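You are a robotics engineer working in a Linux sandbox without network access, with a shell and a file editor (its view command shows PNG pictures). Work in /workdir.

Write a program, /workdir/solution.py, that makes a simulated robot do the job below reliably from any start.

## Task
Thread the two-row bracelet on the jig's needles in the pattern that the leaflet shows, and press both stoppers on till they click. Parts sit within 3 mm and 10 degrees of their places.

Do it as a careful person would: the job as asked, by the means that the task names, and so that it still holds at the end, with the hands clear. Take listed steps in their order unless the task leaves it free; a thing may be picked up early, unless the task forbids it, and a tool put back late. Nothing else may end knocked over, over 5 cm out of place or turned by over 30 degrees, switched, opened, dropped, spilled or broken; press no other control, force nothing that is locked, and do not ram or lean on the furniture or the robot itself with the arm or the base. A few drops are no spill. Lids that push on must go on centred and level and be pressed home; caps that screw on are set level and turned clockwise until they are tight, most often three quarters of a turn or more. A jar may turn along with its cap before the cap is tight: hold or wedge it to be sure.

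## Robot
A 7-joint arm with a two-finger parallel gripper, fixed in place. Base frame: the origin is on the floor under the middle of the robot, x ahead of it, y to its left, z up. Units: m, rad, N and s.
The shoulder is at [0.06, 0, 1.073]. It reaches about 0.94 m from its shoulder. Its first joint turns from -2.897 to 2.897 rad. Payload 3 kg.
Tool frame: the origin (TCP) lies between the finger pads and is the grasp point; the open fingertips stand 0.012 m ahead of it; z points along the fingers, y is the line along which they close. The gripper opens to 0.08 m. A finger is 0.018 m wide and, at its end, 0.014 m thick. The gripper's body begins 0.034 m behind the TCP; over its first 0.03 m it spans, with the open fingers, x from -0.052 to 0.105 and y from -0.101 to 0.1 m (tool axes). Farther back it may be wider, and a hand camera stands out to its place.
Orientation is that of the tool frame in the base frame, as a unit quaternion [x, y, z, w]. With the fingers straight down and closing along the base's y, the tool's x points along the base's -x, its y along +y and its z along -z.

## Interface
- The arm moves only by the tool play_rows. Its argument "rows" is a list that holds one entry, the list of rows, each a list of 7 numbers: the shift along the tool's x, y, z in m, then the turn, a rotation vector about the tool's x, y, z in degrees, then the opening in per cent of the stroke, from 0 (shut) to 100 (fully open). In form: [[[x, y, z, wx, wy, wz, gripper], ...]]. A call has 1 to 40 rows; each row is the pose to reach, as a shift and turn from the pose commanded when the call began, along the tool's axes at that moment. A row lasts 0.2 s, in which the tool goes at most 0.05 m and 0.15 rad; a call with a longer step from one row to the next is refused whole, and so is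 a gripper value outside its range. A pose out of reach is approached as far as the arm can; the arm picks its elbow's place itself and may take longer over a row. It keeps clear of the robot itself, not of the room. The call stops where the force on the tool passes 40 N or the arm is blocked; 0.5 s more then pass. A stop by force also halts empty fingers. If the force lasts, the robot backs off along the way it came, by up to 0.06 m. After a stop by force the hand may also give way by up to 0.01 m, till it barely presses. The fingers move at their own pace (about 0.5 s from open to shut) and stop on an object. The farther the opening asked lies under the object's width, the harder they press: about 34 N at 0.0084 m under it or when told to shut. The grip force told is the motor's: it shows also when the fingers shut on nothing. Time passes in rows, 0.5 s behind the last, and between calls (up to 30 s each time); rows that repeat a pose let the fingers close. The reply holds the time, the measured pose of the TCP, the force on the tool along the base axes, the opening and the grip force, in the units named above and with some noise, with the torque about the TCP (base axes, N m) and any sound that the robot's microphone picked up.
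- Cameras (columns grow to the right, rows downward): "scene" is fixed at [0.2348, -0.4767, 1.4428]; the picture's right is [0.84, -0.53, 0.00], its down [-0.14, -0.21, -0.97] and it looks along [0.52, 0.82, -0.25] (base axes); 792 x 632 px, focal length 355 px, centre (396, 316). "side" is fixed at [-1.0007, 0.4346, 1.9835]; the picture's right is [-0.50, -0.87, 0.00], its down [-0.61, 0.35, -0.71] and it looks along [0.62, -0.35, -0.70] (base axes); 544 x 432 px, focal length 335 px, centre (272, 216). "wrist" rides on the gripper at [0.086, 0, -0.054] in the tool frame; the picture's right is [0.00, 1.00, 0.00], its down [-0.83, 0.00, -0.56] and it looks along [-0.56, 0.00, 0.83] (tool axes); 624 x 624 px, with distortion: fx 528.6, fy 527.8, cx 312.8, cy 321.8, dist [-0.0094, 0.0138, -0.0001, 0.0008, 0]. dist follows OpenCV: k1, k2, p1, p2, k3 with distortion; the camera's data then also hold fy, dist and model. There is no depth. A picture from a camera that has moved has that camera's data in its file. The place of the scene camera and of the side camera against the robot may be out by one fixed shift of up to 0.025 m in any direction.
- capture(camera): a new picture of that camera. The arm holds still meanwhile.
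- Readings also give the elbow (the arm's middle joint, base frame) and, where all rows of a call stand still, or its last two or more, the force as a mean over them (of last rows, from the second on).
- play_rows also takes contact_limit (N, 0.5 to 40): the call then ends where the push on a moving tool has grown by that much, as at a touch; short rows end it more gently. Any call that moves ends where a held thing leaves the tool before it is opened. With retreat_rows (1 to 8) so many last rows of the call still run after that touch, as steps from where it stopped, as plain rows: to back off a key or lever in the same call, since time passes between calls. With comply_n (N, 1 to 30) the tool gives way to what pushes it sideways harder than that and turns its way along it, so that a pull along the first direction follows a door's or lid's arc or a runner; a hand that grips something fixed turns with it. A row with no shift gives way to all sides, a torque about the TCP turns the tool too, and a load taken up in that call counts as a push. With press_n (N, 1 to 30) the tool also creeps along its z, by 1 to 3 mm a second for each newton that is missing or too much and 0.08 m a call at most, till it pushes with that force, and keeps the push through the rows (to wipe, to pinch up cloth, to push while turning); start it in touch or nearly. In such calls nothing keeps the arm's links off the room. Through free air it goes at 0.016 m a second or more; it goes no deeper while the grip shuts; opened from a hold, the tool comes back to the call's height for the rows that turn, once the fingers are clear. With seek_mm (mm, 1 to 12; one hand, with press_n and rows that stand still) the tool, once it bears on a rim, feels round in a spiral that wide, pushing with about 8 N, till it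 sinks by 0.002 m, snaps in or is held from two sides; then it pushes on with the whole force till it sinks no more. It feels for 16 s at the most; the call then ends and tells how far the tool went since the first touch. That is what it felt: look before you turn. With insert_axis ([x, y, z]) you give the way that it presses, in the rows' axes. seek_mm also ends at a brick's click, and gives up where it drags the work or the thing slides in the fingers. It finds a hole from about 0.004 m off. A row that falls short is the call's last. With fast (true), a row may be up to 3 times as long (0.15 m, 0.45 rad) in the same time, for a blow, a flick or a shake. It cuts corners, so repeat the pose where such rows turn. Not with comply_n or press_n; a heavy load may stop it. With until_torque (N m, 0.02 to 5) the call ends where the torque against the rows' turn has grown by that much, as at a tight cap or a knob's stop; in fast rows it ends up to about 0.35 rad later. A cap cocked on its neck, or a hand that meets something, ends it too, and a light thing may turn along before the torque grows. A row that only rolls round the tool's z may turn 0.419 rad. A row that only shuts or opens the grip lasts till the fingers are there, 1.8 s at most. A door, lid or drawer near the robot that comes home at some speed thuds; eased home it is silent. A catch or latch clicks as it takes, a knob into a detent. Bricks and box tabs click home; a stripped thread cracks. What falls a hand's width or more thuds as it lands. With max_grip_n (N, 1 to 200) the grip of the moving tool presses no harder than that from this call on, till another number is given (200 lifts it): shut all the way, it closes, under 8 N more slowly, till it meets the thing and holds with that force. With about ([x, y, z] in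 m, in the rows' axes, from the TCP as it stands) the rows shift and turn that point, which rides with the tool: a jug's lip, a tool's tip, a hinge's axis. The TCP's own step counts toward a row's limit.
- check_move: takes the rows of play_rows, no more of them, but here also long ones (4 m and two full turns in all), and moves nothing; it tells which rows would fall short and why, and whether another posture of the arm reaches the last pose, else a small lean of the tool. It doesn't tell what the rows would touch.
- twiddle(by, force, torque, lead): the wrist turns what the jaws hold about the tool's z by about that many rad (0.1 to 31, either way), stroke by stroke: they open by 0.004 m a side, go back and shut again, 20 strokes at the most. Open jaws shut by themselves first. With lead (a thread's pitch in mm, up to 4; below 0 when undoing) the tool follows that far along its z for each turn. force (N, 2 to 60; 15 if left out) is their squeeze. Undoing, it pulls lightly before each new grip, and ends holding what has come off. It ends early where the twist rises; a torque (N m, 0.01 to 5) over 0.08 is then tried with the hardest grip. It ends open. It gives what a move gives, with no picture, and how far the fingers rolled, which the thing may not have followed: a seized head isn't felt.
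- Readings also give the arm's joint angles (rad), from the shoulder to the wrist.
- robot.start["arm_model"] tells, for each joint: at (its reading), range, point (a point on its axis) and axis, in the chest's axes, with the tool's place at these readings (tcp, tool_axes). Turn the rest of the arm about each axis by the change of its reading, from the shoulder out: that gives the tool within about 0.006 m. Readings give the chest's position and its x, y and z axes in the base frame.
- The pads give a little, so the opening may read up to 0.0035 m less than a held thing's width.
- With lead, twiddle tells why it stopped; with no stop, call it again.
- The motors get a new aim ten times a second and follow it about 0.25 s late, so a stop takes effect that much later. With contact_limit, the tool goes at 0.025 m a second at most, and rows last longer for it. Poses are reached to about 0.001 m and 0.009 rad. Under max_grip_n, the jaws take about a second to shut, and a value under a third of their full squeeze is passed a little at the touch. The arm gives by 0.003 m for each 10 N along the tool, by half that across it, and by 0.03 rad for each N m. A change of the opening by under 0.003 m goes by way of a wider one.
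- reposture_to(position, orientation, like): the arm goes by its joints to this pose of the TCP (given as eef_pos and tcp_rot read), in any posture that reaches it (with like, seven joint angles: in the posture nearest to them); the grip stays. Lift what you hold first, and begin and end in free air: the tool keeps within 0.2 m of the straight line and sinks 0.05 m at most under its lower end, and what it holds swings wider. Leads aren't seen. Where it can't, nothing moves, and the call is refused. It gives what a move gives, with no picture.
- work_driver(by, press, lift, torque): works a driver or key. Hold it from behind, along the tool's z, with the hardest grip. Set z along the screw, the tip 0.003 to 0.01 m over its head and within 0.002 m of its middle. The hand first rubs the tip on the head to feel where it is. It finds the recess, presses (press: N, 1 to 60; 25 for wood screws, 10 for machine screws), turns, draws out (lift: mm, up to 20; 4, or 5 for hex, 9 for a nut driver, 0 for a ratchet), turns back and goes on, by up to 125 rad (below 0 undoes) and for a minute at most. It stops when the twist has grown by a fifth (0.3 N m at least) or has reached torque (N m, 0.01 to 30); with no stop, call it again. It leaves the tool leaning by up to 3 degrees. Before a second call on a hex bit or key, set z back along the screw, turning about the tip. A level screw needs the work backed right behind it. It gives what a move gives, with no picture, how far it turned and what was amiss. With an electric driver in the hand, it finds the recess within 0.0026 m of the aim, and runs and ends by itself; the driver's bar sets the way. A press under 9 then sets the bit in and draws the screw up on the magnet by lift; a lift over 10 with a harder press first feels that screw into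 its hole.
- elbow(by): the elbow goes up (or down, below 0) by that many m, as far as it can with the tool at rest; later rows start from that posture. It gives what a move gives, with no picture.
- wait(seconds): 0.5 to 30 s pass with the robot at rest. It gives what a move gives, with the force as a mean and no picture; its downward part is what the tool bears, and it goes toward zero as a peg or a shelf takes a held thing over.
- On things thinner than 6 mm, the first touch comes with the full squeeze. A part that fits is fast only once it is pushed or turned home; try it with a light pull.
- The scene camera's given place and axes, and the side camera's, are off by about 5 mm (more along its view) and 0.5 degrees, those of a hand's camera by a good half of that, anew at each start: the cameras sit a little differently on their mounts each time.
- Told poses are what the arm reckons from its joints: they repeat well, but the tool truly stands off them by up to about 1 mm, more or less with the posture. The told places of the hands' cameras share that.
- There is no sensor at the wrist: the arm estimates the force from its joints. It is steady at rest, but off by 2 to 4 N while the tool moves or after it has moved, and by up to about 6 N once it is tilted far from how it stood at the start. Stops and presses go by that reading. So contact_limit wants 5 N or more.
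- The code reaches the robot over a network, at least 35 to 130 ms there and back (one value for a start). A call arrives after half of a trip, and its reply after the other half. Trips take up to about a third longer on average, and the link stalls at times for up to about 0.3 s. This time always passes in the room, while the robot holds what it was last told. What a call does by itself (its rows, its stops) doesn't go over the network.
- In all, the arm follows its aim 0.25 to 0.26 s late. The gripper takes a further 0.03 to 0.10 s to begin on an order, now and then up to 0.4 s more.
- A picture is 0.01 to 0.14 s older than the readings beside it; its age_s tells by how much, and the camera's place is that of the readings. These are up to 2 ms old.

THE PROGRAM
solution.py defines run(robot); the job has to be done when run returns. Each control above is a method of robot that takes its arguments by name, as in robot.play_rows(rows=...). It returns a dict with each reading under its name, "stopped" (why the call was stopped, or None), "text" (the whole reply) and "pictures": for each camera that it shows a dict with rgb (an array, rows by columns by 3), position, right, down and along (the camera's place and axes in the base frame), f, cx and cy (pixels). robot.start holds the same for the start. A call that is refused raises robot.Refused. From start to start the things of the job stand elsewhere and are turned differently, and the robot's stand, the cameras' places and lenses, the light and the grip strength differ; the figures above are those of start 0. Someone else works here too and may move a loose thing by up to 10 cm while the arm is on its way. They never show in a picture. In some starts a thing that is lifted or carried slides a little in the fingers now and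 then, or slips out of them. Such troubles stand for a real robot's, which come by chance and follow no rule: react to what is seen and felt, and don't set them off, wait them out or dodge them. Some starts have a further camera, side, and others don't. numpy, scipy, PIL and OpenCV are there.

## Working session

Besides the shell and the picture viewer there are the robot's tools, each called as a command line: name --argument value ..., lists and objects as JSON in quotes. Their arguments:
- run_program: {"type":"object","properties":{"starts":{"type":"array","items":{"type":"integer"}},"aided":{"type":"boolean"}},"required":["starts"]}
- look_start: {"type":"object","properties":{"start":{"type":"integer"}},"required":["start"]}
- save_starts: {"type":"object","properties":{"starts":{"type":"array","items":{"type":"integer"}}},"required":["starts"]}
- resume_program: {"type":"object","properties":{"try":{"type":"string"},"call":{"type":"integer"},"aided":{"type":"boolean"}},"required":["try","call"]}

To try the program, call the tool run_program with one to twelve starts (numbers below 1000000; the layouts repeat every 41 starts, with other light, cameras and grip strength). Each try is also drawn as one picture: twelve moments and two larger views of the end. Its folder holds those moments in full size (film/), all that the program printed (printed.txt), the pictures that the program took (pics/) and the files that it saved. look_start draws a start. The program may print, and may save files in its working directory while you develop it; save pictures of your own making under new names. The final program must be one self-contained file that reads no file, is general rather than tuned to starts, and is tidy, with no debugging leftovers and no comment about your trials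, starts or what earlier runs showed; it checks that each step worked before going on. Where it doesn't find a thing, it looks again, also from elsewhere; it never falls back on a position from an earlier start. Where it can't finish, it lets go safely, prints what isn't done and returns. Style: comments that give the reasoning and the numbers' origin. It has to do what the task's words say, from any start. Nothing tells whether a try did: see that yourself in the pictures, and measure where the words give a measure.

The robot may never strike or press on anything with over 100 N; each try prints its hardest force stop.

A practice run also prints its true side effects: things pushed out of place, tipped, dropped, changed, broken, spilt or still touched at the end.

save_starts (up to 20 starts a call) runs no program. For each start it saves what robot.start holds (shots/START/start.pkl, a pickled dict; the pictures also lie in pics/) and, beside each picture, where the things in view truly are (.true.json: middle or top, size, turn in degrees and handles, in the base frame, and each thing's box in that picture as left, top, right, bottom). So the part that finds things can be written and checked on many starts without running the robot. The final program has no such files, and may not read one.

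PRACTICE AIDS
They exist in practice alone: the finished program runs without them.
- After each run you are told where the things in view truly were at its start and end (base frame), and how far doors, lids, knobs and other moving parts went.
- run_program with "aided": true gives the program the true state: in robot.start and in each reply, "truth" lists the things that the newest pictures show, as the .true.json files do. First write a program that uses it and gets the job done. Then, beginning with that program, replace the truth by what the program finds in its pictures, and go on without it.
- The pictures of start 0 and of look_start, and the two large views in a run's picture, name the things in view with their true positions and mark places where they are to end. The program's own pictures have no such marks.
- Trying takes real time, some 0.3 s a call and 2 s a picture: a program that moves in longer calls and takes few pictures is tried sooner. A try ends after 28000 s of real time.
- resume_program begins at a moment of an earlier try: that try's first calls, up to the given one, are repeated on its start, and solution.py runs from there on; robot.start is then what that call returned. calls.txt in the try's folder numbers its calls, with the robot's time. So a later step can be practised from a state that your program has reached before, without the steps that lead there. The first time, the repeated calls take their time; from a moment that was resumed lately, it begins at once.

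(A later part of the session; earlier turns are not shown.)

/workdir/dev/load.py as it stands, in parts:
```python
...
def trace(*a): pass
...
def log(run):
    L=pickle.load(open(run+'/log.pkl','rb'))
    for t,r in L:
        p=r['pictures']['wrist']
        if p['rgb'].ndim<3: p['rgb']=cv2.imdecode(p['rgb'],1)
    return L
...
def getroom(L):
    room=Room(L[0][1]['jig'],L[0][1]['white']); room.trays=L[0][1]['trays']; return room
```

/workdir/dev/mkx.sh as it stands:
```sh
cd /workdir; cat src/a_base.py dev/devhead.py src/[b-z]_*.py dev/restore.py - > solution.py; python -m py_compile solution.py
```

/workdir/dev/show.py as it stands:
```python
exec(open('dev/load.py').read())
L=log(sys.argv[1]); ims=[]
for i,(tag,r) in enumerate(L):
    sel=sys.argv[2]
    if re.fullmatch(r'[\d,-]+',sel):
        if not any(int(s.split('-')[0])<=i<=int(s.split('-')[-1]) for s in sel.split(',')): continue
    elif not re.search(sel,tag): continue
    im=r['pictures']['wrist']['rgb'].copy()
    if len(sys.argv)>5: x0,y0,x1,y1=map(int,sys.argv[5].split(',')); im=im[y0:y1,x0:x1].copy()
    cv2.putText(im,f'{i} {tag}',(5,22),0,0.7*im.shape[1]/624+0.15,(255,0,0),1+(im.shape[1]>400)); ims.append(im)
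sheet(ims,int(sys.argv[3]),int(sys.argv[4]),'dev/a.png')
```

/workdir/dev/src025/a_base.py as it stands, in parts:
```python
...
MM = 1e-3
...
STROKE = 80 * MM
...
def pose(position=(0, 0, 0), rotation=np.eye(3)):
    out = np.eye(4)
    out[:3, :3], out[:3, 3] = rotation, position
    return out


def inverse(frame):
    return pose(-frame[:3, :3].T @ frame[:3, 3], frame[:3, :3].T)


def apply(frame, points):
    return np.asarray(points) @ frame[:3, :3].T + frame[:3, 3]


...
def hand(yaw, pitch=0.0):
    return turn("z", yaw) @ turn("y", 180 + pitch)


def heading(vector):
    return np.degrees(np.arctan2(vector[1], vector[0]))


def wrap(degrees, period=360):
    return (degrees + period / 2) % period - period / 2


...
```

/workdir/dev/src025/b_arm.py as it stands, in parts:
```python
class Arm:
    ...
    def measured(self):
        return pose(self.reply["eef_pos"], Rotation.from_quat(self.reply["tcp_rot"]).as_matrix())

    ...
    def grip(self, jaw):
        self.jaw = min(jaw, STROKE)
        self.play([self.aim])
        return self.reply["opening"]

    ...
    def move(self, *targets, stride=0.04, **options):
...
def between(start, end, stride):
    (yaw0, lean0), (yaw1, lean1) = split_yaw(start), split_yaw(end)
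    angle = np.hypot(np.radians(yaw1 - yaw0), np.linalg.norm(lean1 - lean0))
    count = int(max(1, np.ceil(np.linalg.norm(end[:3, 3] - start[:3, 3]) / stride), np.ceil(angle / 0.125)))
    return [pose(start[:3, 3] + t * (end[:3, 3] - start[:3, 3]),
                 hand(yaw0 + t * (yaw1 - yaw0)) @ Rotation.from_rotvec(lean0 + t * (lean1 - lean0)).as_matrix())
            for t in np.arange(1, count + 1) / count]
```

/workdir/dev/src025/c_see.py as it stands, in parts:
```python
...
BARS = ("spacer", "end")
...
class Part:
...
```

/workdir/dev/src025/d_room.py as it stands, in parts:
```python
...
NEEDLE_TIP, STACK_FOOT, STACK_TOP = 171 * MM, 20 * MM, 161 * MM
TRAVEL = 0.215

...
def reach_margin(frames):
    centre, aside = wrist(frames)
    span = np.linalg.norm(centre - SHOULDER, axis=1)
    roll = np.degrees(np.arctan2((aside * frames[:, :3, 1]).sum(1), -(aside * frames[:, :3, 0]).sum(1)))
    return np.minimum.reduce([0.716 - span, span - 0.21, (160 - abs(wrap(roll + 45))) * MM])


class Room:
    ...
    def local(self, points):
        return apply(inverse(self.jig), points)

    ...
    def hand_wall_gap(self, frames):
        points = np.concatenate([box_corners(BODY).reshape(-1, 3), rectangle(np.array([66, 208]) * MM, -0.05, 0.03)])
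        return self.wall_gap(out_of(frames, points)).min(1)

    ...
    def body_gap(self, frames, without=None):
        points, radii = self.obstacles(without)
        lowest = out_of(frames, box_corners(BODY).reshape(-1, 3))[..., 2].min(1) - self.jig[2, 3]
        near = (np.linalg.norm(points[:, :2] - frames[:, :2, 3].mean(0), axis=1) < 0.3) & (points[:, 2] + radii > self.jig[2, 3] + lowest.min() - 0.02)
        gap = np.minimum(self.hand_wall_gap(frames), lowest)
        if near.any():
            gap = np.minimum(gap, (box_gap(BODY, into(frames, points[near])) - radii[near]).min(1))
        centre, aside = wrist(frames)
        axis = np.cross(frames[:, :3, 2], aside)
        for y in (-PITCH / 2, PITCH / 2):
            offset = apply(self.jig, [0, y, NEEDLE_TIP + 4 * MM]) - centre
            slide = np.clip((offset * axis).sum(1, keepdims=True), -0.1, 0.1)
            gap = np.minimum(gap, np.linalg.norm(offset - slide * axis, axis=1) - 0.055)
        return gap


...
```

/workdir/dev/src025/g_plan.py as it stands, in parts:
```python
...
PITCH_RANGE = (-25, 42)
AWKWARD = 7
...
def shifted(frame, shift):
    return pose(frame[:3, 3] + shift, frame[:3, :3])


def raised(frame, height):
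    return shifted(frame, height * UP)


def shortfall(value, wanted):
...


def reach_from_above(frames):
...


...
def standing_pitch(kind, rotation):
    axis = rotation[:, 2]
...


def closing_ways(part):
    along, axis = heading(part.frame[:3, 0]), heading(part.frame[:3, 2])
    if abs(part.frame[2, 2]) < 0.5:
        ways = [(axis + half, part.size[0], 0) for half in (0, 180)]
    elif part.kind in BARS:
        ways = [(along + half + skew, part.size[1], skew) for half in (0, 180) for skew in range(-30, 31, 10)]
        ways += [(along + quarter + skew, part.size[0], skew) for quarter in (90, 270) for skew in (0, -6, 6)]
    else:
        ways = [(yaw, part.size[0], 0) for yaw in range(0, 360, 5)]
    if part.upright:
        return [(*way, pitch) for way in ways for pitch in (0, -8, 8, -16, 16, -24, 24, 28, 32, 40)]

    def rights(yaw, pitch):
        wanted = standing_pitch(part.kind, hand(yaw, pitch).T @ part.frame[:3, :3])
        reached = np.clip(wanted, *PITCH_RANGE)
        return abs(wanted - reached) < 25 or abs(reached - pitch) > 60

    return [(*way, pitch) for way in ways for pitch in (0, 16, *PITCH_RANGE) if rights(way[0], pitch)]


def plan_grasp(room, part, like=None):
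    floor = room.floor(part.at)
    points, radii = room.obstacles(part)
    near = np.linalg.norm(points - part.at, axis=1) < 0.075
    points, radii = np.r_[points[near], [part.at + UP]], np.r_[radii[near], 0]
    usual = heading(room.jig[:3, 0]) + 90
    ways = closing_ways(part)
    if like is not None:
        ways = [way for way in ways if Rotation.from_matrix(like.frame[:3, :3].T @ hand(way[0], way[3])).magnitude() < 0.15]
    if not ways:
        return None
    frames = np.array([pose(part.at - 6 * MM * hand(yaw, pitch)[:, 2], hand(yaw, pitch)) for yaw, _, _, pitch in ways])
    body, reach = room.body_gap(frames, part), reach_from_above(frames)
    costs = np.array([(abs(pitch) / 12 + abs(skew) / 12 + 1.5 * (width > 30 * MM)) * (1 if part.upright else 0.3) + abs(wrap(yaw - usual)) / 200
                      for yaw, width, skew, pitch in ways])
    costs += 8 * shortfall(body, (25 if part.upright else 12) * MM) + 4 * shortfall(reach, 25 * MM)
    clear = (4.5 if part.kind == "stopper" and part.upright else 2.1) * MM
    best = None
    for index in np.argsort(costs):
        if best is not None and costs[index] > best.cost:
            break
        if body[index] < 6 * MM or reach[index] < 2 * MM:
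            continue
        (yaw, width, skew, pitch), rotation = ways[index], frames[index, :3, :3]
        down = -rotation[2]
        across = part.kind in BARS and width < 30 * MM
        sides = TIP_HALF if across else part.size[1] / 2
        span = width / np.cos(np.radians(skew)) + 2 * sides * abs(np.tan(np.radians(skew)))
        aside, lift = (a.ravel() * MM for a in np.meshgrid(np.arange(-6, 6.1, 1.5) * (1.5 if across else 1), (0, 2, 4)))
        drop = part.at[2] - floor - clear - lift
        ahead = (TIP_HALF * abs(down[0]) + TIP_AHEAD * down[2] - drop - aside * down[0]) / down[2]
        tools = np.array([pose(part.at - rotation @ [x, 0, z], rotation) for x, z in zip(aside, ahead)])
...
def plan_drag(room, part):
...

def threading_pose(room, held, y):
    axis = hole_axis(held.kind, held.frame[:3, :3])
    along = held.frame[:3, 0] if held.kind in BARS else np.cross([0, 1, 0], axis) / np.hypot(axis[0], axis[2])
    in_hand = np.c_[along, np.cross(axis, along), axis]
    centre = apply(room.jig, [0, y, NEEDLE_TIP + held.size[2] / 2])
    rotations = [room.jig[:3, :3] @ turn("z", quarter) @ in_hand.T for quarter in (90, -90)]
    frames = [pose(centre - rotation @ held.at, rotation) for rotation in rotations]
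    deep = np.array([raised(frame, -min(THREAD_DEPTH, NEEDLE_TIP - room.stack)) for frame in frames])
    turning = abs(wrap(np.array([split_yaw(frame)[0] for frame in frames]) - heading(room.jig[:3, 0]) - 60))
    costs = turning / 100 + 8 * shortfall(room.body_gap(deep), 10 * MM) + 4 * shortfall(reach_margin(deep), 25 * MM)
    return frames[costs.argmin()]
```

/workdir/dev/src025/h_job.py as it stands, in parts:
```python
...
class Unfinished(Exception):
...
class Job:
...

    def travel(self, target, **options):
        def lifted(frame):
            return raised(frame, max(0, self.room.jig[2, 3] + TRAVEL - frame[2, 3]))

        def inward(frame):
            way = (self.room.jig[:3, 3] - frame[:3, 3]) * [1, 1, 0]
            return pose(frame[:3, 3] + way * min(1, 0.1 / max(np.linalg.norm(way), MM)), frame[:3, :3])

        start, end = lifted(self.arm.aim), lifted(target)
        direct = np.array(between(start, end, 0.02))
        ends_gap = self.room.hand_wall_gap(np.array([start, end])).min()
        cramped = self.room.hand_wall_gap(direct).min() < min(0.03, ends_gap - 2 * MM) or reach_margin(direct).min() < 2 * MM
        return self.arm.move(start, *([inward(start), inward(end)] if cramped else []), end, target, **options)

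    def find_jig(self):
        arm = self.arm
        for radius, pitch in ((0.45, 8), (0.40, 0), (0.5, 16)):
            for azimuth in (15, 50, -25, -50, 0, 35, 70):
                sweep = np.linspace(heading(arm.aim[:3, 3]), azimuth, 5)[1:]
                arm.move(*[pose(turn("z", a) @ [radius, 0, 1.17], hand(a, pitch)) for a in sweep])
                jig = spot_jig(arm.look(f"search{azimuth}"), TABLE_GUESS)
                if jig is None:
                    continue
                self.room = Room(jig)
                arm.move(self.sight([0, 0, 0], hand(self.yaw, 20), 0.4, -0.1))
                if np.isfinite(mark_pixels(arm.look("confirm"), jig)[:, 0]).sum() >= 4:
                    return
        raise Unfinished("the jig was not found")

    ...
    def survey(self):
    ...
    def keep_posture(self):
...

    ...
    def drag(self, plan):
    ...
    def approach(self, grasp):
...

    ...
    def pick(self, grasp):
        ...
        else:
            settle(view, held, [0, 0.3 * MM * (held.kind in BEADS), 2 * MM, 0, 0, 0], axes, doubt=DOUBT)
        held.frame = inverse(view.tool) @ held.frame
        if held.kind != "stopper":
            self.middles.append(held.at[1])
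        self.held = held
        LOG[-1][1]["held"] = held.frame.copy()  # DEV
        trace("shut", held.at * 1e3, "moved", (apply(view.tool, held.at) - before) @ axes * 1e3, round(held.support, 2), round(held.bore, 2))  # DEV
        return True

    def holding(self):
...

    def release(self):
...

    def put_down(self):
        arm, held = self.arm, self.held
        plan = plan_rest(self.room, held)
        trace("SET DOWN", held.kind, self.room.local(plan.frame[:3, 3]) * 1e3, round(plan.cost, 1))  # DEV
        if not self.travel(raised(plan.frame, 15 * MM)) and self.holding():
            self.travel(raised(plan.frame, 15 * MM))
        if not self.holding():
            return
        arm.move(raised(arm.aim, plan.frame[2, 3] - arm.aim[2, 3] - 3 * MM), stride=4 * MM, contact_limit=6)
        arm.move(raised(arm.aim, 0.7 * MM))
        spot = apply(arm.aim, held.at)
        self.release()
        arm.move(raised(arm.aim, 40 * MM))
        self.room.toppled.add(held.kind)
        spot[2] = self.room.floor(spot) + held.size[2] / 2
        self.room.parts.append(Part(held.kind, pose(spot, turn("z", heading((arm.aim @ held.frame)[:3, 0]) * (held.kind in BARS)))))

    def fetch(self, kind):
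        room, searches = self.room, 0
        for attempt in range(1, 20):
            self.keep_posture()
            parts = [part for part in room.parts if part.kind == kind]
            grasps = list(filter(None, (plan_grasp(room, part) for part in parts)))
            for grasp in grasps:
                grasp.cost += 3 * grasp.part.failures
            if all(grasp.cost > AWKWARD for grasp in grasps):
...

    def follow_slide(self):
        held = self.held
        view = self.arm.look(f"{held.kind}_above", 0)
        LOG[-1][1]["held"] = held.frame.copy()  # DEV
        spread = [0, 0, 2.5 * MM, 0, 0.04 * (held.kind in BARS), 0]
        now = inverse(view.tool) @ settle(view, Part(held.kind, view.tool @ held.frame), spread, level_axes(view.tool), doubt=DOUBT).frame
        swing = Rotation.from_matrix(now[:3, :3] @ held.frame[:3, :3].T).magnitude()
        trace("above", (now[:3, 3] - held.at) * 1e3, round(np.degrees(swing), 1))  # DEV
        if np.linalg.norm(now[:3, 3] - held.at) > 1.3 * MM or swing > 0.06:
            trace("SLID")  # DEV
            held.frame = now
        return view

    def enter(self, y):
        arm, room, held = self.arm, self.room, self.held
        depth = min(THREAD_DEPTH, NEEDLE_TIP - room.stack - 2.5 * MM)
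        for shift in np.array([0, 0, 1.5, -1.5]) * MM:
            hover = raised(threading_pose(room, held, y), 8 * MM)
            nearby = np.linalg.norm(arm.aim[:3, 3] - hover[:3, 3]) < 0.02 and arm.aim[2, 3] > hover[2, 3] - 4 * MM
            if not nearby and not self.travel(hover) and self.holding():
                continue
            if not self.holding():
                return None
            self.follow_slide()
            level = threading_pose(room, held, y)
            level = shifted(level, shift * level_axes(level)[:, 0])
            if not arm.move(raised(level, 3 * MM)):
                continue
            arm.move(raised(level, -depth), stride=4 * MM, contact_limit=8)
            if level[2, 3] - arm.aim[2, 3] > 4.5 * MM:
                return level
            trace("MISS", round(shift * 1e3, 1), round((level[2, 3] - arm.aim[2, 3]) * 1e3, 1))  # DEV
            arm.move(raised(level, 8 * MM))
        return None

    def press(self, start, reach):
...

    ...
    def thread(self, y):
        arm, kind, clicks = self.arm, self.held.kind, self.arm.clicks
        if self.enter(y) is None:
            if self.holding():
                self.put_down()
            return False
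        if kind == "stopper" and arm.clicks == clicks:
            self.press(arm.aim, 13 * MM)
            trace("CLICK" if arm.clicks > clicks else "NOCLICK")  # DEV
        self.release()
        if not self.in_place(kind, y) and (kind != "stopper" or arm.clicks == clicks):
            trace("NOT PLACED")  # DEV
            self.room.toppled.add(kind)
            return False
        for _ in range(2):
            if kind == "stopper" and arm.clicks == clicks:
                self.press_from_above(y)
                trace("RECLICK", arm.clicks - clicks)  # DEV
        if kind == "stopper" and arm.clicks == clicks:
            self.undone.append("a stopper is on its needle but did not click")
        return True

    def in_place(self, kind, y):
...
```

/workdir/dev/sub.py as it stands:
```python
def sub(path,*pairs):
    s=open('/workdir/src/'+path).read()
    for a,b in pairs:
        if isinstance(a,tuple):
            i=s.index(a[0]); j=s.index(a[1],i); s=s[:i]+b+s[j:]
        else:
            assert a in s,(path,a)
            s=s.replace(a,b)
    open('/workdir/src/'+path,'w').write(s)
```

```bash
cd /workdir && python - <<'E'
exec(open('dev/sub.py').read())
sub('d_room.py',
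("near = (np.linalg.norm(points[:, :2] - frames[:, :2, 3].mean(0), axis=1) < 0.3) & (points[:, 2] + radii > self.jig[2, 3] + lowest.min() - 0.02)",
 "near = points[:, 2] + radii > self.jig[2, 3] + lowest.min() - 0.02\n        near &= np.linalg.norm(points[:, None, :2] - frames[:, :2, 3], axis=-1).min(1) < 0.25"),
("TRAVEL = 0.215","TRAVEL, CARRY = 0.215, 0.048"))
sub('g_plan.py',
(("def closing_ways(part):","def plan_grasp("),'''def closing_ways(part):
    along, axis = heading(part.frame[:3, 0]), heading(part.frame[:3, 2])
    if abs(part.frame[2, 2]) < 0.5:
        ways = [(axis + half + skew, part.size[0], skew) for half in (0, 180) for skew in (0, -20, 20)[:1 if part.kind in BARS else 3]]
        ways += [(axis + quarter + skew, part.size[2], skew) for quarter in (90, 270) for skew in (0, -15, 15)]
    elif part.kind in BARS:
        ways = [(along + half + skew, part.size[1], skew) for half in (0, 180) for skew in range(-30, 31, 10)]
        ways += [(along + quarter + skew, part.size[0], skew) for quarter in (90, 270) for skew in (0, -6, 6)]
    else:
        ways = [(yaw, part.size[0], 0) for yaw in range(0, 360, 5)]

    def cost(yaw, width, skew, pitch):
        if part.upright:
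            return abs(pitch) / 12 + abs(skew) / 12 + 1.5 * (width > 30 * MM)
        in_hand = hand(yaw, pitch).T @ part.frame[:3, :3]
        wanted = standing_pitch(part.kind, in_hand)
        reached = np.clip(wanted, *PITCH_RANGE)
        rights = abs(in_hand[1, 2]) < 0.5 and (abs(wanted - reached) < 25 or abs(reached - pitch) > 60)
        return abs(pitch) / 40 + abs(skew) / 12 + 4 * (not rights)

    pitches = (0, -8, 8, -16, 16, -24, 24, 28, 32, 40) if part.upright else (0, -12, 16, 30, *PITCH_RANGE)
    return [(*way, pitch, cost(*way, pitch)) for way in ways for pitch in pitches]


'''),
("for yaw, _, _, pitch in ways])","for yaw, _, _, pitch, _ in ways])"),
(("    costs = np.array([(abs(pitch) / 12","    costs += 8 * shortfall(body, (25"),"    costs = np.array([cost + abs(wrap(yaw - usual)) / 200 for yaw, *_, cost in ways])\n"),
("(yaw, width, skew, pitch), rotation = ways[index]","(yaw, width, skew, pitch, _), rotation = ways[index]"),
("def threading_pose(","""def low_way(room, start, goals):
    def low(frame):
        return raised(frame, room.jig[2, 3] + CARRY - frame[2, 3])

    for goal in goals:
        path = np.array([low(start)] + between(low(start), low(goal), 0.02))
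        needles = np.linalg.norm(room.local(path[:, :3, 3])[:, :2], axis=1)
        if needles.min() < min(0.055, needles[0]) or reach_margin(path).min() < 2 * MM:
            continue
        gaps = room.body_gap(path)
        if gaps.min() > min(15 * MM, gaps[0] - MM) and gaps[-1] > 15 * MM and reach_from_above(path[-1:])[0] > 10 * MM:
            return [raised(start, (path[0, 2, 3] - start[2, 3]) / 2), path[0], path[-1]]
    return []


def plan_carry(room, start, hover):
    here = room.local(start[:3, 3])[:2]
    spots = [np.array([x, side * y]) for x in (0, -0.04, 0.04) for y in np.arange(0.07, 0.19, 0.02) for side in (-1, 1)]
    spots = sorted((spot for spot in spots if np.linalg.norm(spot) < np.linalg.norm(here) + 0.02),
                   key=lambda spot: np.linalg.norm(spot) + 0.4 * np.linalg.norm(spot - here))
    return low_way(room, start, (pose(apply(room.jig, [*spot, 0]), hover[:3, :3]) for spot in spots))


def threading_pose("""))
sub('h_job.py',
(("    def travel(self, target","    def find_jig"),'''    def travel(self, target, via=()):
        def lifted(frame):
            return raised(frame, max(0, self.room.jig[2, 3] + TRAVEL - frame[2, 3]))

        def inward(frame):
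            way = (self.room.jig[:3, 3] - frame[:3, 3]) * [1, 1, 0]
            return shifted(frame, way * min(1, 0.1 / max(np.linalg.norm(way), MM)))

        arm = self.arm
        start, end = lifted(via[-1] if via else arm.aim), lifted(target)
        direct = np.array(between(start, end, 0.02))
        ends_gap = self.room.hand_wall_gap(np.array([start, end])).min()
        cramped = self.room.hand_wall_gap(direct).min() < min(0.03, ends_gap - 2 * MM) or reach_margin(direct).min() < 2 * MM
        if arm.move(*via, start, *([inward(start), inward(end)] if cramped else []), end, target):
            return True
        stuck = "stretched" in arm.reply["text"] and np.linalg.norm(self.room.local(arm.aim[:3, 3])[:2]) > 0.25
        return stuck and arm.move(inward(raised(arm.aim, 0.01)), inward(lifted(arm.aim)), end, target)

'''),
(("        if not self.travel(raised(plan.frame, 15 * MM)) and self.holding():","        if not self.holding():\n            return\n"),'''        above = raised(plan.frame, 15 * MM)
        way = low_way(self.room, arm.aim, [above]) if arm.aim[2, 3] < self.room.jig[2, 3] + CARRY else []
        if not (arm.move(*way, above) if way else self.travel(above)) and self.holding():
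            self.travel(above)
'''),
(("    def fetch(self, kind):","    def follow_slide"),'''    def choose(self, kind, prefer_grasp):
        parts = [part for part in self.room.parts if part.kind == kind]
        plans = list(filter(None, (plan_grasp(self.room, part) for part in parts)))
        for plan in plans:
            plan.cost += 3 * plan.part.failures
        if all(plan.cost > AWKWARD for plan in plans) and not (plans and prefer_grasp):
            plans += filter(None, (plan_drag(self.room, part) for part in parts))
        return min(plans, key=lambda plan: plan.cost, default=None)

    def fetch(self, kind):
        for search in range(6):
            if search > 1:
                self.room.toppled.add(kind)
            if search:
                trace("RESURVEY", kind)  # DEV
                self.survey()
            for attempt in range(5):
                self.keep_posture()
                plan = self.choose(kind, attempt == 3)
                if plan is None:
                    break
                plan.part.failures += 1
                if plan.shift is not None:
                    trace("SHIFT", kind, self.room.local(plan.part.at) * 1e3, plan.shift @ self.room.jig[:3, :3] * 1e3)  # DEV
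                    self.drag(plan)
                    continue
                trace("FETCH", kind, self.room.local(plan.part.at) * 1e3, plan.info)  # DEV
                plan = self.approach(plan)
                if plan and self.pick(plan):
                    return
        raise Unfinished(f"no {kind} could be picked up")

'''),
("""        for shift in np.array([0, 0, 1.5, -1.5]) * MM:
            hover = raised(threading_pose(room, held, y), 8 * MM)
            nearby = np.linalg.norm(arm.aim[:3, 3] - hover[:3, 3]) < 0.02 and arm.aim[2, 3] > hover[2, 3] - 4 * MM
            if not nearby and not self.travel(hover) and self.holding():
                continue
            if not self.holding():
                return None
""","""        for attempt, shift in enumerate(np.array([0, 0, 1.5, -1.5]) * MM):
            hover = raised(threading_pose(room, held, y), 8 * MM)
            nearby = np.linalg.norm(arm.aim[:3, 3] - hover[:3, 3]) < 0.02 and arm.aim[2, 3] > hover[2, 3] - 4 * MM
            via = plan_carry(room, arm.aim, hover) if attempt == 0 else []
            trace("carry", room.local(via[-1][:3, 3]) * 1e3 if via else None)  # DEV
            arrived = nearby or self.travel(hover, via)
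            if not self.holding():
                return False
            if not arrived:
                continue
"""),
("""                return level
""","""                return True
"""),
("""            arm.move(raised(level, 8 * MM))
        return None
""","""            arm.move(raised(level, 8 * MM))
        return False
"""),
(("        if self.enter(y) is None:","        if not self.in_place("),'''        entered = self.enter(y)
        if self.holding() and not entered:
            self.put_down()
            return False
        if self.holding():
            if kind == "stopper" and arm.clicks == clicks:
                self.press(arm.aim, 13 * MM)
                trace("CLICK" if arm.clicks > clicks else "NOCLICK")  # DEV
            self.release()
        elif np.linalg.norm(self.room.local(arm.aim[:3, 3])[:2]) > 0.05:
            return False
'''))
E
sh dev/mk.sh; sed -n '/def thread/,/def in_place/p' src/h_job.py; cat > dev/carry.py <<'E'
exec(open('dev/load.py').read())
import collections
n=0;none=[];ts=[];feet=collections.Counter()
for run in sorted(glob.glob('runs/02[345]*')):
    L=pickle.load(open(run+'/log.pkl','rb')); room=getroom(L)
    for i,(tag,r) in enumerate(L):
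        if tag.endswith('_shut'):
            held=Part(tag[:-5],r['held']); hover=raised(threading_pose(room,held,0),0.008)
            t=time.time(); via=plan_carry(room,r['aim'],hover); ts.append(time.time()-t); n+=1
            if via: feet[tuple((room.local(via[-1][:3,3])[:2]*1e3).round().astype(int))]+=1
            else: none.append((run[-2:],tuple((room.local(r['aim'][:3,3])[:2]*1e3).round().astype(int).tolist())))
print(n,len(none),np.mean(ts),np.max(ts)); print({tuple(map(int,k)):v for k,v in feet.most_common()}); print(none)
E
python dev/carry.py
```

```text
    def thread(self, y):
        arm, kind, clicks = self.arm, self.held.kind, self.arm.clicks
        entered = self.enter(y)
        if self.holding() and not entered:
            self.put_down()
            return False
        if self.holding():
            if kind == "stopper" and arm.clicks == clicks:
                self.press(arm.aim, 13 * MM)
                trace("CLICK" if arm.clicks > clicks else "NOCLICK")  # DEV
            self.release()
        elif np.linalg.norm(self.room.local(arm.aim[:3, 3])[:2]) > 0.05:
            return False
        if not self.in_place(kind, y) and (kind != "stopper" or arm.clicks == clicks):
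            trace("NOT PLACED")  # DEV
            self.room.toppled.add(kind)
            return False
        for _ in range(2):
            if kind == "stopper" and arm.clicks == clicks:
                self.press_from_above(y)
                trace("RECLICK", arm.clicks - clicks)  # DEV
        if kind == "stopper" and arm.clicks == clicks:
            self.undone.append("a stopper is on its needle but did not click")
        return True

    def in_place(self, kind, y):
362 36 0.015050701014903368 0.11020040512084961
{(-40, 90): 113, (0, -90): 50, (-40, -90): 27, (40, 90): 17, (40, 130): 12, (-40, 110): 11, (-40, 130): 11, (40, -90): 10, (-40, -130): 10, (40, 70): 9, (-40, -70): 8, (40, -70): 6, (40, 110): 6, (-40, -110): 6, (-40, 70): 6, (-40, 150): 6, (40, -130): 6, (-40, 170): 3, (0, 150): 3, (40, -110): 2, (0, -70): 1, (-40, -150): 1, (0, -110): 1, (-40, -170): 1}
[('10', (-81, 21)), ('10', (30, -90)), ('10', (-32, 79)), ('12', (-76, -45)), ('12', (171, -311)), ('14', (-68, -17)), ('t2', (164, -269)), ('t4', (-104, 60)), ('t8', (-76, -8)), ('16', (-17, -107)), ('16', (-53, 67)), ('17', (-82, 35)), ('18', (-91, 6)), ('20', (-79, 25)), ('20', (141, 375)), ('20', (116, 416)), ('21', (188, 247)), ('22', (-139, -8)), ('22', (-57, 31)), ('23', (-86, 18)), ('23', (-19, -94)), ('23', (-64, 69)), ('24', (130, 352)), ('24', (-87, 38)), ('24', (160, -242)), ('25', (-34, 77)), ('25', (-98, -34)), ('26', (-114, -44)), ('26', (-148, 7)), ('26', (-63, 50)), ('27', (-135, -7)), ('27', (-83, 52)), ('27', (131, 397)), ('t6', (-93, -86)), ('t6', (162, 258)), ('t6', (-72, 53))]
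```

```bash
cd /workdir && python - <<'E'
exec(open('dev/sub.py').read())
sub('g_plan.py',
("    return low_way(room, start, (pose(apply(room.jig, [*spot, 0]), hover[:3, :3]) for spot in spots))",
 "    return low_way(room, start, (pose(apply(room.jig, [*spot, 0]), frame[:3, :3]) for frame in (hover, start) for spot in spots))"))
E
python dev/carry.py | cut -c1-700 | sed 2d; cat > dev/drops2.py <<'E'
_enter, _play = Job.enter, Arm.play
DICE, ARMED, DROPS = None, [], []
def enter(job, y):
    global DICE
    if DICE is None:
        DICE = np.random.default_rng(int(abs(job.room.jig[0, 3]) * 1e6) + SEED)
    if DICE.random() < CHANCE.get(job.held.kind, CHANCE["bead"]) and len(DROPS) < MOST:
        ARMED.append(job)
    return _enter(job, y)
def play(arm, poses, **options):
    if not ARMED:
        return _play(arm, poses, **options)
    job = ARMED.pop()
    k = len(poses) - 1 if DICE.random() < HOVER else int(DICE.integers(1, max(2, int(len(poses) * SHARE))))
    poses = poses[:k + 3]
    if k == len(poses) - 1: poses = poses + [poses[-1]] * 3; k += 2
    rows = []
    for i, target in enumerate(poses):
        step = inverse(arm.aim) @ target
        rows.append([*map(float, step[:3, 3]), *map(float, Rotation.from_matrix(step[:3, :3]).as_rotvec(degrees=True)), 0.0 if i < k else float(min(100, (arm.reply["opening"] + 0.006) / STROKE * 100))])
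    arm.reply = arm.robot.play_rows(rows=[rows])
    arm.aim = arm.measured()
    arm.grip(0)
    DROPS.append((job.held.kind, round(float(poses[k][2, 3] - 0.74) * 1e3)))
    trace("RELEASED test", job.held.kind, job.room.local(poses[k][:3, 3]) * 1e3)
    arm.reply["stopped"] = "test"
    return False
Job.enter, Arm.play = enter, play
_withdraw = Job.withdraw
def withdraw(job):
    print(DROPS)
    _withdraw(job)
Job.withdraw = withdraw
E
sh dev/mkx.sh <<E
SEED=2; MOST=7; HOVER=0.15; SHARE=0.75; CHANCE={"bead":0.25,"stopper":0.5,"spacer":0.3,"end":0.3}
$(cat dev/drops2.py)
E
```

```text
362 17 0.015664447737003557 0.14300131797790527
[('10', (-81, 21)), ('12', (-76, -45)), ('12', (171, -311)), ('14', (-68, -17)), ('t4', (-104, 60)), ('t8', (-76, -8)), ('17', (-82, 35)), ('20', (116, 416)), ('21', (188, 247)), ('22', (-139, -8)), ('23', (-86, 18)), ('24', (-87, 38)), ('24', (160, -242)), ('26', (-148, 7)), ('27', (-135, -7)), ('27', (-83, 52)), ('t6', (-93, -86))]
```

run_program --starts '[0,3,7,19,24]' --aided true

```text
start 0: the program ran to its end; ended at 935 s after 647 calls; force stops 0; side effects: none; picture: runs/027_start0/film.png
truly, at the start (base frame, m): end bar middle [0.589, 0.428, 0.749], turned 36.0 degrees; teal barrel bead middle [0.111, 0.634, 0.747], turned -12.0 degrees; cream barrel bead middle [0.192, 0.573, 0.747], turned -25.0 degrees; spacer bar middle [0.436, 0.403, 0.744], turned -2.0 degrees; cream barrel bead middle [0.35, 0.439, 0.747], turned 113.0 degrees; orange barrel bead middle [0.3, 0.473, 0.747], turned 50.0 degrees; spacer bar middle [0.692, 0.423, 0.744], turned 126.0 degrees; orange barrel bead middle [0.121, 0.72, 0.751], turned 61.0 degrees; teal barrel bead middle [0.237, 0.485, 0.747], turned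 159.0 degrees; orange barrel bead middle [0.255, 0.442, 0.747], turned -72.0 degrees; spacer bar middle [0.609, 0.358, 0.748], turned 60.0 degrees; orange barrel bead middle [0.124, 0.586, 0.747], turned 59.0 degrees; spacer bar middle [0.549, 0.149, 0.744], turned -131.0 degrees; teal barrel bead middle [0.368, 0.394, 0.747], turned 83.0 degrees; end bar middle [0.488, 0.238, 0.745], turned -87.0 degrees; bead stopper middle [0.592, 0.241, 0.751], turned -68.0 degrees
truly, at the end (base frame, m): end bar middle [0.406, 0.506, 0.896], turned -45.0 degrees; teal barrel bead middle [0.398, 0.513, 0.838], turned 9.0 degrees; cream barrel bead middle [0.398, 0.513, 0.8], turned -105.0 degrees; spacer bar middle [0.406, 0.505, 0.849], turned -46.0 degrees; cream barrel bead middle [0.413, 0.499, 0.777], turned 178.0 degrees; orange barrel bead middle [0.413, 0.498, 0.838], turned 3.0 degrees; spacer bar middle [0.406, 0.506, 0.872], turned 135.0 degrees; orange barrel bead middle [0.399, 0.513, 0.861], turned 20.0 degrees; teal barrel bead middle [0.413, 0.499, 0.883], turned 172.0 degrees; teal barrel bead middle [0.413, 0.499, 0.823], turned -68.0 degrees; orange barrel bead middle [0.413, 0.498, 0.8], turned -68.0 degrees; spacer bar middle [0.406, 0.506, 0.789], turned 135.0 degrees; orange barrel bead middle [0.399, 0.513, 0.823], turned 60.0 degrees; cream barrel bead middle [0.398, 0.513, 0.883], turned -146.0 degrees; spacer bar middle [0.405, 0.506, 0.811], turned -45.0 degrees; cream barrel bead middle [0.413, 0.499, 0.861], turned 101.0 degrees
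[('teal', 81), ('teal', 48), ('teal', 182), ('teal', 182), ('spacer', 81), ('orange', 48), ('cream', 196)]
The bracelet is threaded and both stoppers have clicked.

start 3: the program ran to its end; ended at 970 s after 679 calls; force stops 0; side effects: none; picture: runs/027_start3/film.png
truly, at the start (base frame, m): end bar middle [0.465, -0.296, 0.745], turned -81.0 degrees; teal barrel bead middle [0.632, 0.473, 0.747], turned 165.0 degrees; cream barrel bead middle [0.629, 0.117, 0.747], turned 7.0 degrees; spacer bar middle [0.614, -0.055, 0.744], turned -36.0 degrees; cream barrel bead middle [0.526, 0.088, 0.747], turned -93.0 degrees; orange barrel bead middle [0.614, 0.211, 0.751], turned -17.0 degrees; spacer bar middle [0.553, 0.015, 0.744], turned 63.0 degrees; orange barrel bead middle [0.665, 0.238, 0.751], turned -59.0 degrees; teal barrel bead middle [0.69, 0.478, 0.747], turned -5.0 degrees; teal barrel bead middle [0.522, 0.335, 0.751], turned 129.0 degrees; orange barrel bead middle [0.466, 0.42, 0.747], turned 10.0 degrees; spacer bar middle [0.464, 0.006, 0.744], turned 48.0 degrees; orange barrel bead middle [0.486, 0.126, 0.747], turned 64.0 degrees; cream barrel bead middle [0.455, 0.356, 0.747], turned 9.0 degrees; spacer bar middle [0.659, -0.246, 0.748], turned 149.0 degrees; cream barrel bead middle [0.463, 0.07, 0.747], turned -9.0 degrees
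truly, at the end (base frame, m): end bar middle [0.609, 0.036, 0.765], turned -90.0 degrees; teal barrel bead middle [0.609, 0.026, 0.823], turned -173.0 degrees; cream barrel bead middle [0.609, 0.046, 0.883], turned -18.0 degrees; spacer bar middle [0.609, 0.036, 0.811], turned 90.0 degrees; cream barrel bead middle [0.609, 0.025, 0.861], turned 8.0 degrees; orange barrel bead middle [0.609, 0.046, 0.861], turned 92.0 degrees; spacer bar middle [0.609, 0.035, 0.849], turned 90.0 degrees; orange barrel bead middle [0.61, 0.026, 0.838], turned -150.0 degrees; teal barrel bead middle [0.609, 0.026, 0.883], turned 40.0 degrees; teal barrel bead middle [0.609, 0.045, 0.838], turned 49.0 degrees; orange barrel bead middle [0.609, 0.046, 0.823], turned -34.0 degrees; spacer bar middle [0.609, 0.035, 0.789], turned 90.0 degrees; orange barrel bead middle [0.609, 0.026, 0.8], turned 66.0 degrees; cream barrel bead middle [0.61, 0.025, 0.777], turned -39.0 degrees; spacer bar middle [0.61, 0.035, 0.872], turned 90.0 degrees; cream barrel bead middle [0.61, 0.046, 0.8], turned -10.0 degrees
[('end', 115), ('end', 82), ('end', 149), ('end', 48), ('spacer', 48), ('orange', 149), ('teal', 194)]
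The bracelet is threaded and both stoppers have clicked.

start 7: the program ran to its end; ended at 798 s after 548 calls; force stops 0; side effects: none; picture: runs/027_start7/film.png
truly, at the start (base frame, m): end bar middle [0.18, -0.642, 0.749], turned 140.0 degrees; teal barrel bead middle [0.677, -0.064, 0.747], turned 149.0 degrees; cream barrel bead middle [0.462, -0.11, 0.747], turned 95.0 degrees; spacer bar middle [0.344, -0.473, 0.744], turned 146.0 degrees; cream barrel bead middle [0.623, -0.123, 0.751], turned 17.0 degrees; orange barrel bead middle [0.786, -0.172, 0.747], turned 67.0 degrees; orange barrel bead middle [0.434, -0.273, 0.747], turned 86.0 degrees; teal barrel bead middle [0.358, -0.318, 0.747], turned -26.0 degrees; orange barrel bead middle [0.589, -0.002, 0.747], turned 0.0 degrees; spacer bar middle [0.274, -0.37, 0.744], turned 171.0 degrees; orange barrel bead middle [0.688, -0.322, 0.747], turned 16.0 degrees; cream barrel bead middle [0.3, -0.305, 0.747], turned 22.0 degrees; spacer bar middle [0.153, -0.429, 0.744], turned 70.0 degrees; cream barrel bead middle [0.405, -0.334, 0.747], turned 134.0 degrees; teal barrel bead middle [0.506, -0.091, 0.747], turned 144.0 degrees; end bar middle [0.339, -0.7, 0.745], turned -2.0 degrees
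truly, at the end (base frame, m): end bar middle [0.18, -0.642, 0.749], turned 140.0 degrees; teal barrel bead middle [0.413, -0.399, 0.777], turned 150.0 degrees; cream barrel bead middle [0.413, -0.399, 0.8], turned 96.0 degrees; spacer bar middle [0.406, -0.406, 0.849], turned 43.0 degrees; cream barrel bead middle [0.399, -0.413, 0.861], turned -158.0 degrees; orange barrel bead middle [0.413, -0.399, 0.861], turned 171.0 degrees; spacer bar middle [0.406, -0.406, 0.872], turned 44.0 degrees; orange barrel bead middle [0.399, -0.413, 0.8], turned 86.0 degrees; teal barrel bead middle [0.413, -0.399, 0.838], turned -56.0 degrees; teal barrel bead middle [0.339, -0.375, 0.747], turned 136.0 degrees; orange barrel bead middle [0.413, -0.399, 0.823], turned 3.0 degrees; spacer bar middle [0.407, -0.406, 0.811], turned -135.0 degrees; orange barrel bead middle [0.399, -0.413, 0.838], turned 36.0 degrees; cream barrel bead middle [0.398, -0.414, 0.777], turned 24.0 degrees; spacer bar middle [0.406, -0.406, 0.789], turned 45.0 degrees; cream barrel bead middle [0.41, -0.373, 0.761], turned 79.0 degrees
[('cream', 48), ('orange', 215), ('cream', 215)]
Not done: no cream could be picked up

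start 19: the program ran to its end; ended at 834 s after 604 calls; force stops 0; side effects: none; picture: runs/027_start19/film.png
truly, at the start (base frame, m): end bar middle [0.083, -0.653, 0.745], turned 155.0 degrees; teal barrel bead middle [0.466, -0.3, 0.747], turned 55.0 degrees; cream barrel bead middle [0.817, -0.239, 0.747], turned 176.0 degrees; spacer bar middle [0.26, -0.65, 0.748], turned -82.0 degrees; cream barrel bead middle [0.805, -0.286, 0.747], turned -87.0 degrees; orange barrel bead middle [0.401, -0.3, 0.747], turned -83.0 degrees; spacer bar middle [0.142, -0.685, 0.744], turned 156.0 degrees; orange barrel bead middle [0.691, -0.342, 0.747], turned -97.0 degrees; teal barrel bead middle [0.756, -0.307, 0.747], turned 106.0 degrees; teal barrel bead middle [0.317, -0.326, 0.747], turned 54.0 degrees; orange barrel bead middle [0.572, -0.061, 0.747], turned 11.0 degrees; spacer bar middle [0.393, -0.617, 0.744], turned 176.0 degrees; orange barrel bead middle [0.422, -0.237, 0.747], turned 103.0 degrees; cream barrel bead middle [0.547, -0.178, 0.751], turned 111.0 degrees; spacer bar middle [0.233, -0.702, 0.748], turned -95.0 degrees; cream barrel bead middle [0.734, -0.094, 0.747], turned 112.0 degrees
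truly, at the end (base frame, m): end bar middle [0.455, -0.406, 0.765], turned -135.0 degrees; teal barrel bead middle [0.463, -0.399, 0.838], turned 55.0 degrees; cream barrel bead middle [0.463, -0.399, 0.8], turned -145.0 degrees; spacer bar middle [0.456, -0.406, 0.789], turned -135.0 degrees; cream barrel bead middle [0.463, -0.398, 0.883], turned -23.0 degrees; orange barrel bead middle [0.448, -0.413, 0.838], turned -111.0 degrees; spacer bar middle [0.455, -0.406, 0.811], turned 44.0 degrees; orange barrel bead middle [0.463, -0.399, 0.861], turned -25.0 degrees; teal barrel bead middle [0.449, -0.413, 0.883], turned 102.0 degrees; teal barrel bead middle [0.449, -0.413, 0.823], turned 55.0 degrees; orange barrel bead middle [0.448, -0.413, 0.8], turned 12.0 degrees; spacer bar middle [0.456, -0.407, 0.872], turned -135.0 degrees; orange barrel bead middle [0.463, -0.399, 0.823], turned 104.0 degrees; cream barrel bead middle [0.448, -0.413, 0.861], turned 22.0 degrees; spacer bar middle [0.456, -0.406, 0.849], turned -136.0 degrees; cream barrel bead middle [0.448, -0.413, 0.777], turned 113.0 degrees
[('spacer', 149), ('spacer', 48), ('teal', 215), ('stopper', 182)]
The bracelet is threaded and both stoppers have clicked.

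start 24: the program ran to its end; ended at 961 s after 672 calls; force stops 0; side effects: none; picture: runs/027_start24/film.png
truly, at the start (base frame, m): end bar middle [0.421, -0.179, 0.745], turned 19.0 degrees; teal barrel bead middle [0.634, 0.33, 0.751], turned -154.0 degrees; cream barrel bead middle [0.419, 0.278, 0.747], turned 46.0 degrees; spacer bar middle [0.732, -0.105, 0.744], turned -91.0 degrees; cream barrel bead middle [0.496, 0.351, 0.751], turned 150.0 degrees; orange barrel bead middle [0.486, 0.18, 0.747], turned 36.0 degrees; spacer bar middle [0.427, 0.123, 0.744], turned 17.0 degrees; orange barrel bead middle [0.448, 0.361, 0.747], turned -96.0 degrees; teal barrel bead middle [0.469, 0.576, 0.747], turned -20.0 degrees; teal barrel bead middle [0.705, 0.495, 0.747], turned -30.0 degrees; orange barrel bead middle [0.413, 0.377, 0.747], turned -42.0 degrees; spacer bar middle [0.704, -0.234, 0.744], turned -33.0 degrees; orange barrel bead middle [0.527, 0.523, 0.751], turned -27.0 degrees; cream barrel bead middle [0.717, 0.352, 0.747], turned -150.0 degrees; spacer bar middle [0.598, -0.295, 0.744], turned -82.0 degrees; cream barrel bead middle [0.693, 0.553, 0.747], turned 168.0 degrees
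truly, at the end (base frame, m): end bar middle [0.574, 0.141, 0.765], turned 90.0 degrees; teal barrel bead middle [0.574, 0.151, 0.777], turned 104.0 degrees; cream barrel bead middle [0.574, 0.132, 0.777], turned 35.0 degrees; spacer bar middle [0.574, 0.141, 0.872], turned -90.0 degrees; cream barrel bead middle [0.573, 0.151, 0.8], turned 84.0 degrees; orange barrel bead middle [0.575, 0.132, 0.838], turned 132.0 degrees; spacer bar middle [0.574, 0.142, 0.789], turned 90.0 degrees; orange barrel bead middle [0.574, 0.151, 0.823], turned 172.0 degrees; teal barrel bead middle [0.574, 0.131, 0.883], turned -22.0 degrees; teal barrel bead middle [0.574, 0.151, 0.838], turned -36.0 degrees; orange barrel bead middle [0.574, 0.132, 0.8], turned -58.0 degrees; spacer bar middle [0.574, 0.142, 0.849], turned 90.0 degrees; orange barrel bead middle [0.574, 0.152, 0.861], turned -143.0 degrees; cream barrel bead middle [0.574, 0.152, 0.883], turned -80.0 degrees; spacer bar middle [0.574, 0.141, 0.811], turned -90.0 degrees; cream barrel bead middle [0.574, 0.131, 0.861], turned -148.0 degrees
[('teal', 50), ('teal', 50), ('teal', 197), ('orange', 50), ('cream', 184), ('teal', 50), ('stopper', 50)]
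The bracelet is threaded and both stoppers have clicked.
```

```bash
cd /workdir && tac runs/027_start7/trace.txt | sed '/RELEASED test/q' | tac | grep -v "^  play" | awk '/^  look/{lk=$2; next} {print lk, $0}' | cut -c1-150 | head -30; python dev/show.py runs/027_start7 plate 4 400
```

```text
 RELEASED test cream [-20.93  27.69 215.  ]
 RELEASED by itself cream
110 placed cream 0.4 0.09 0.19
111 placed cream 1.4 0.03 0.22
112 placed cream 1.7 0.04 0.28
112 NOT PLACED
112 RESURVEY cream
119 new cream [-20.49  26.07  21.43] 0.96 0.93
119 RESURVEY cream
126 RESURVEY cream
133 RESURVEY cream
140 RESURVEY cream
```

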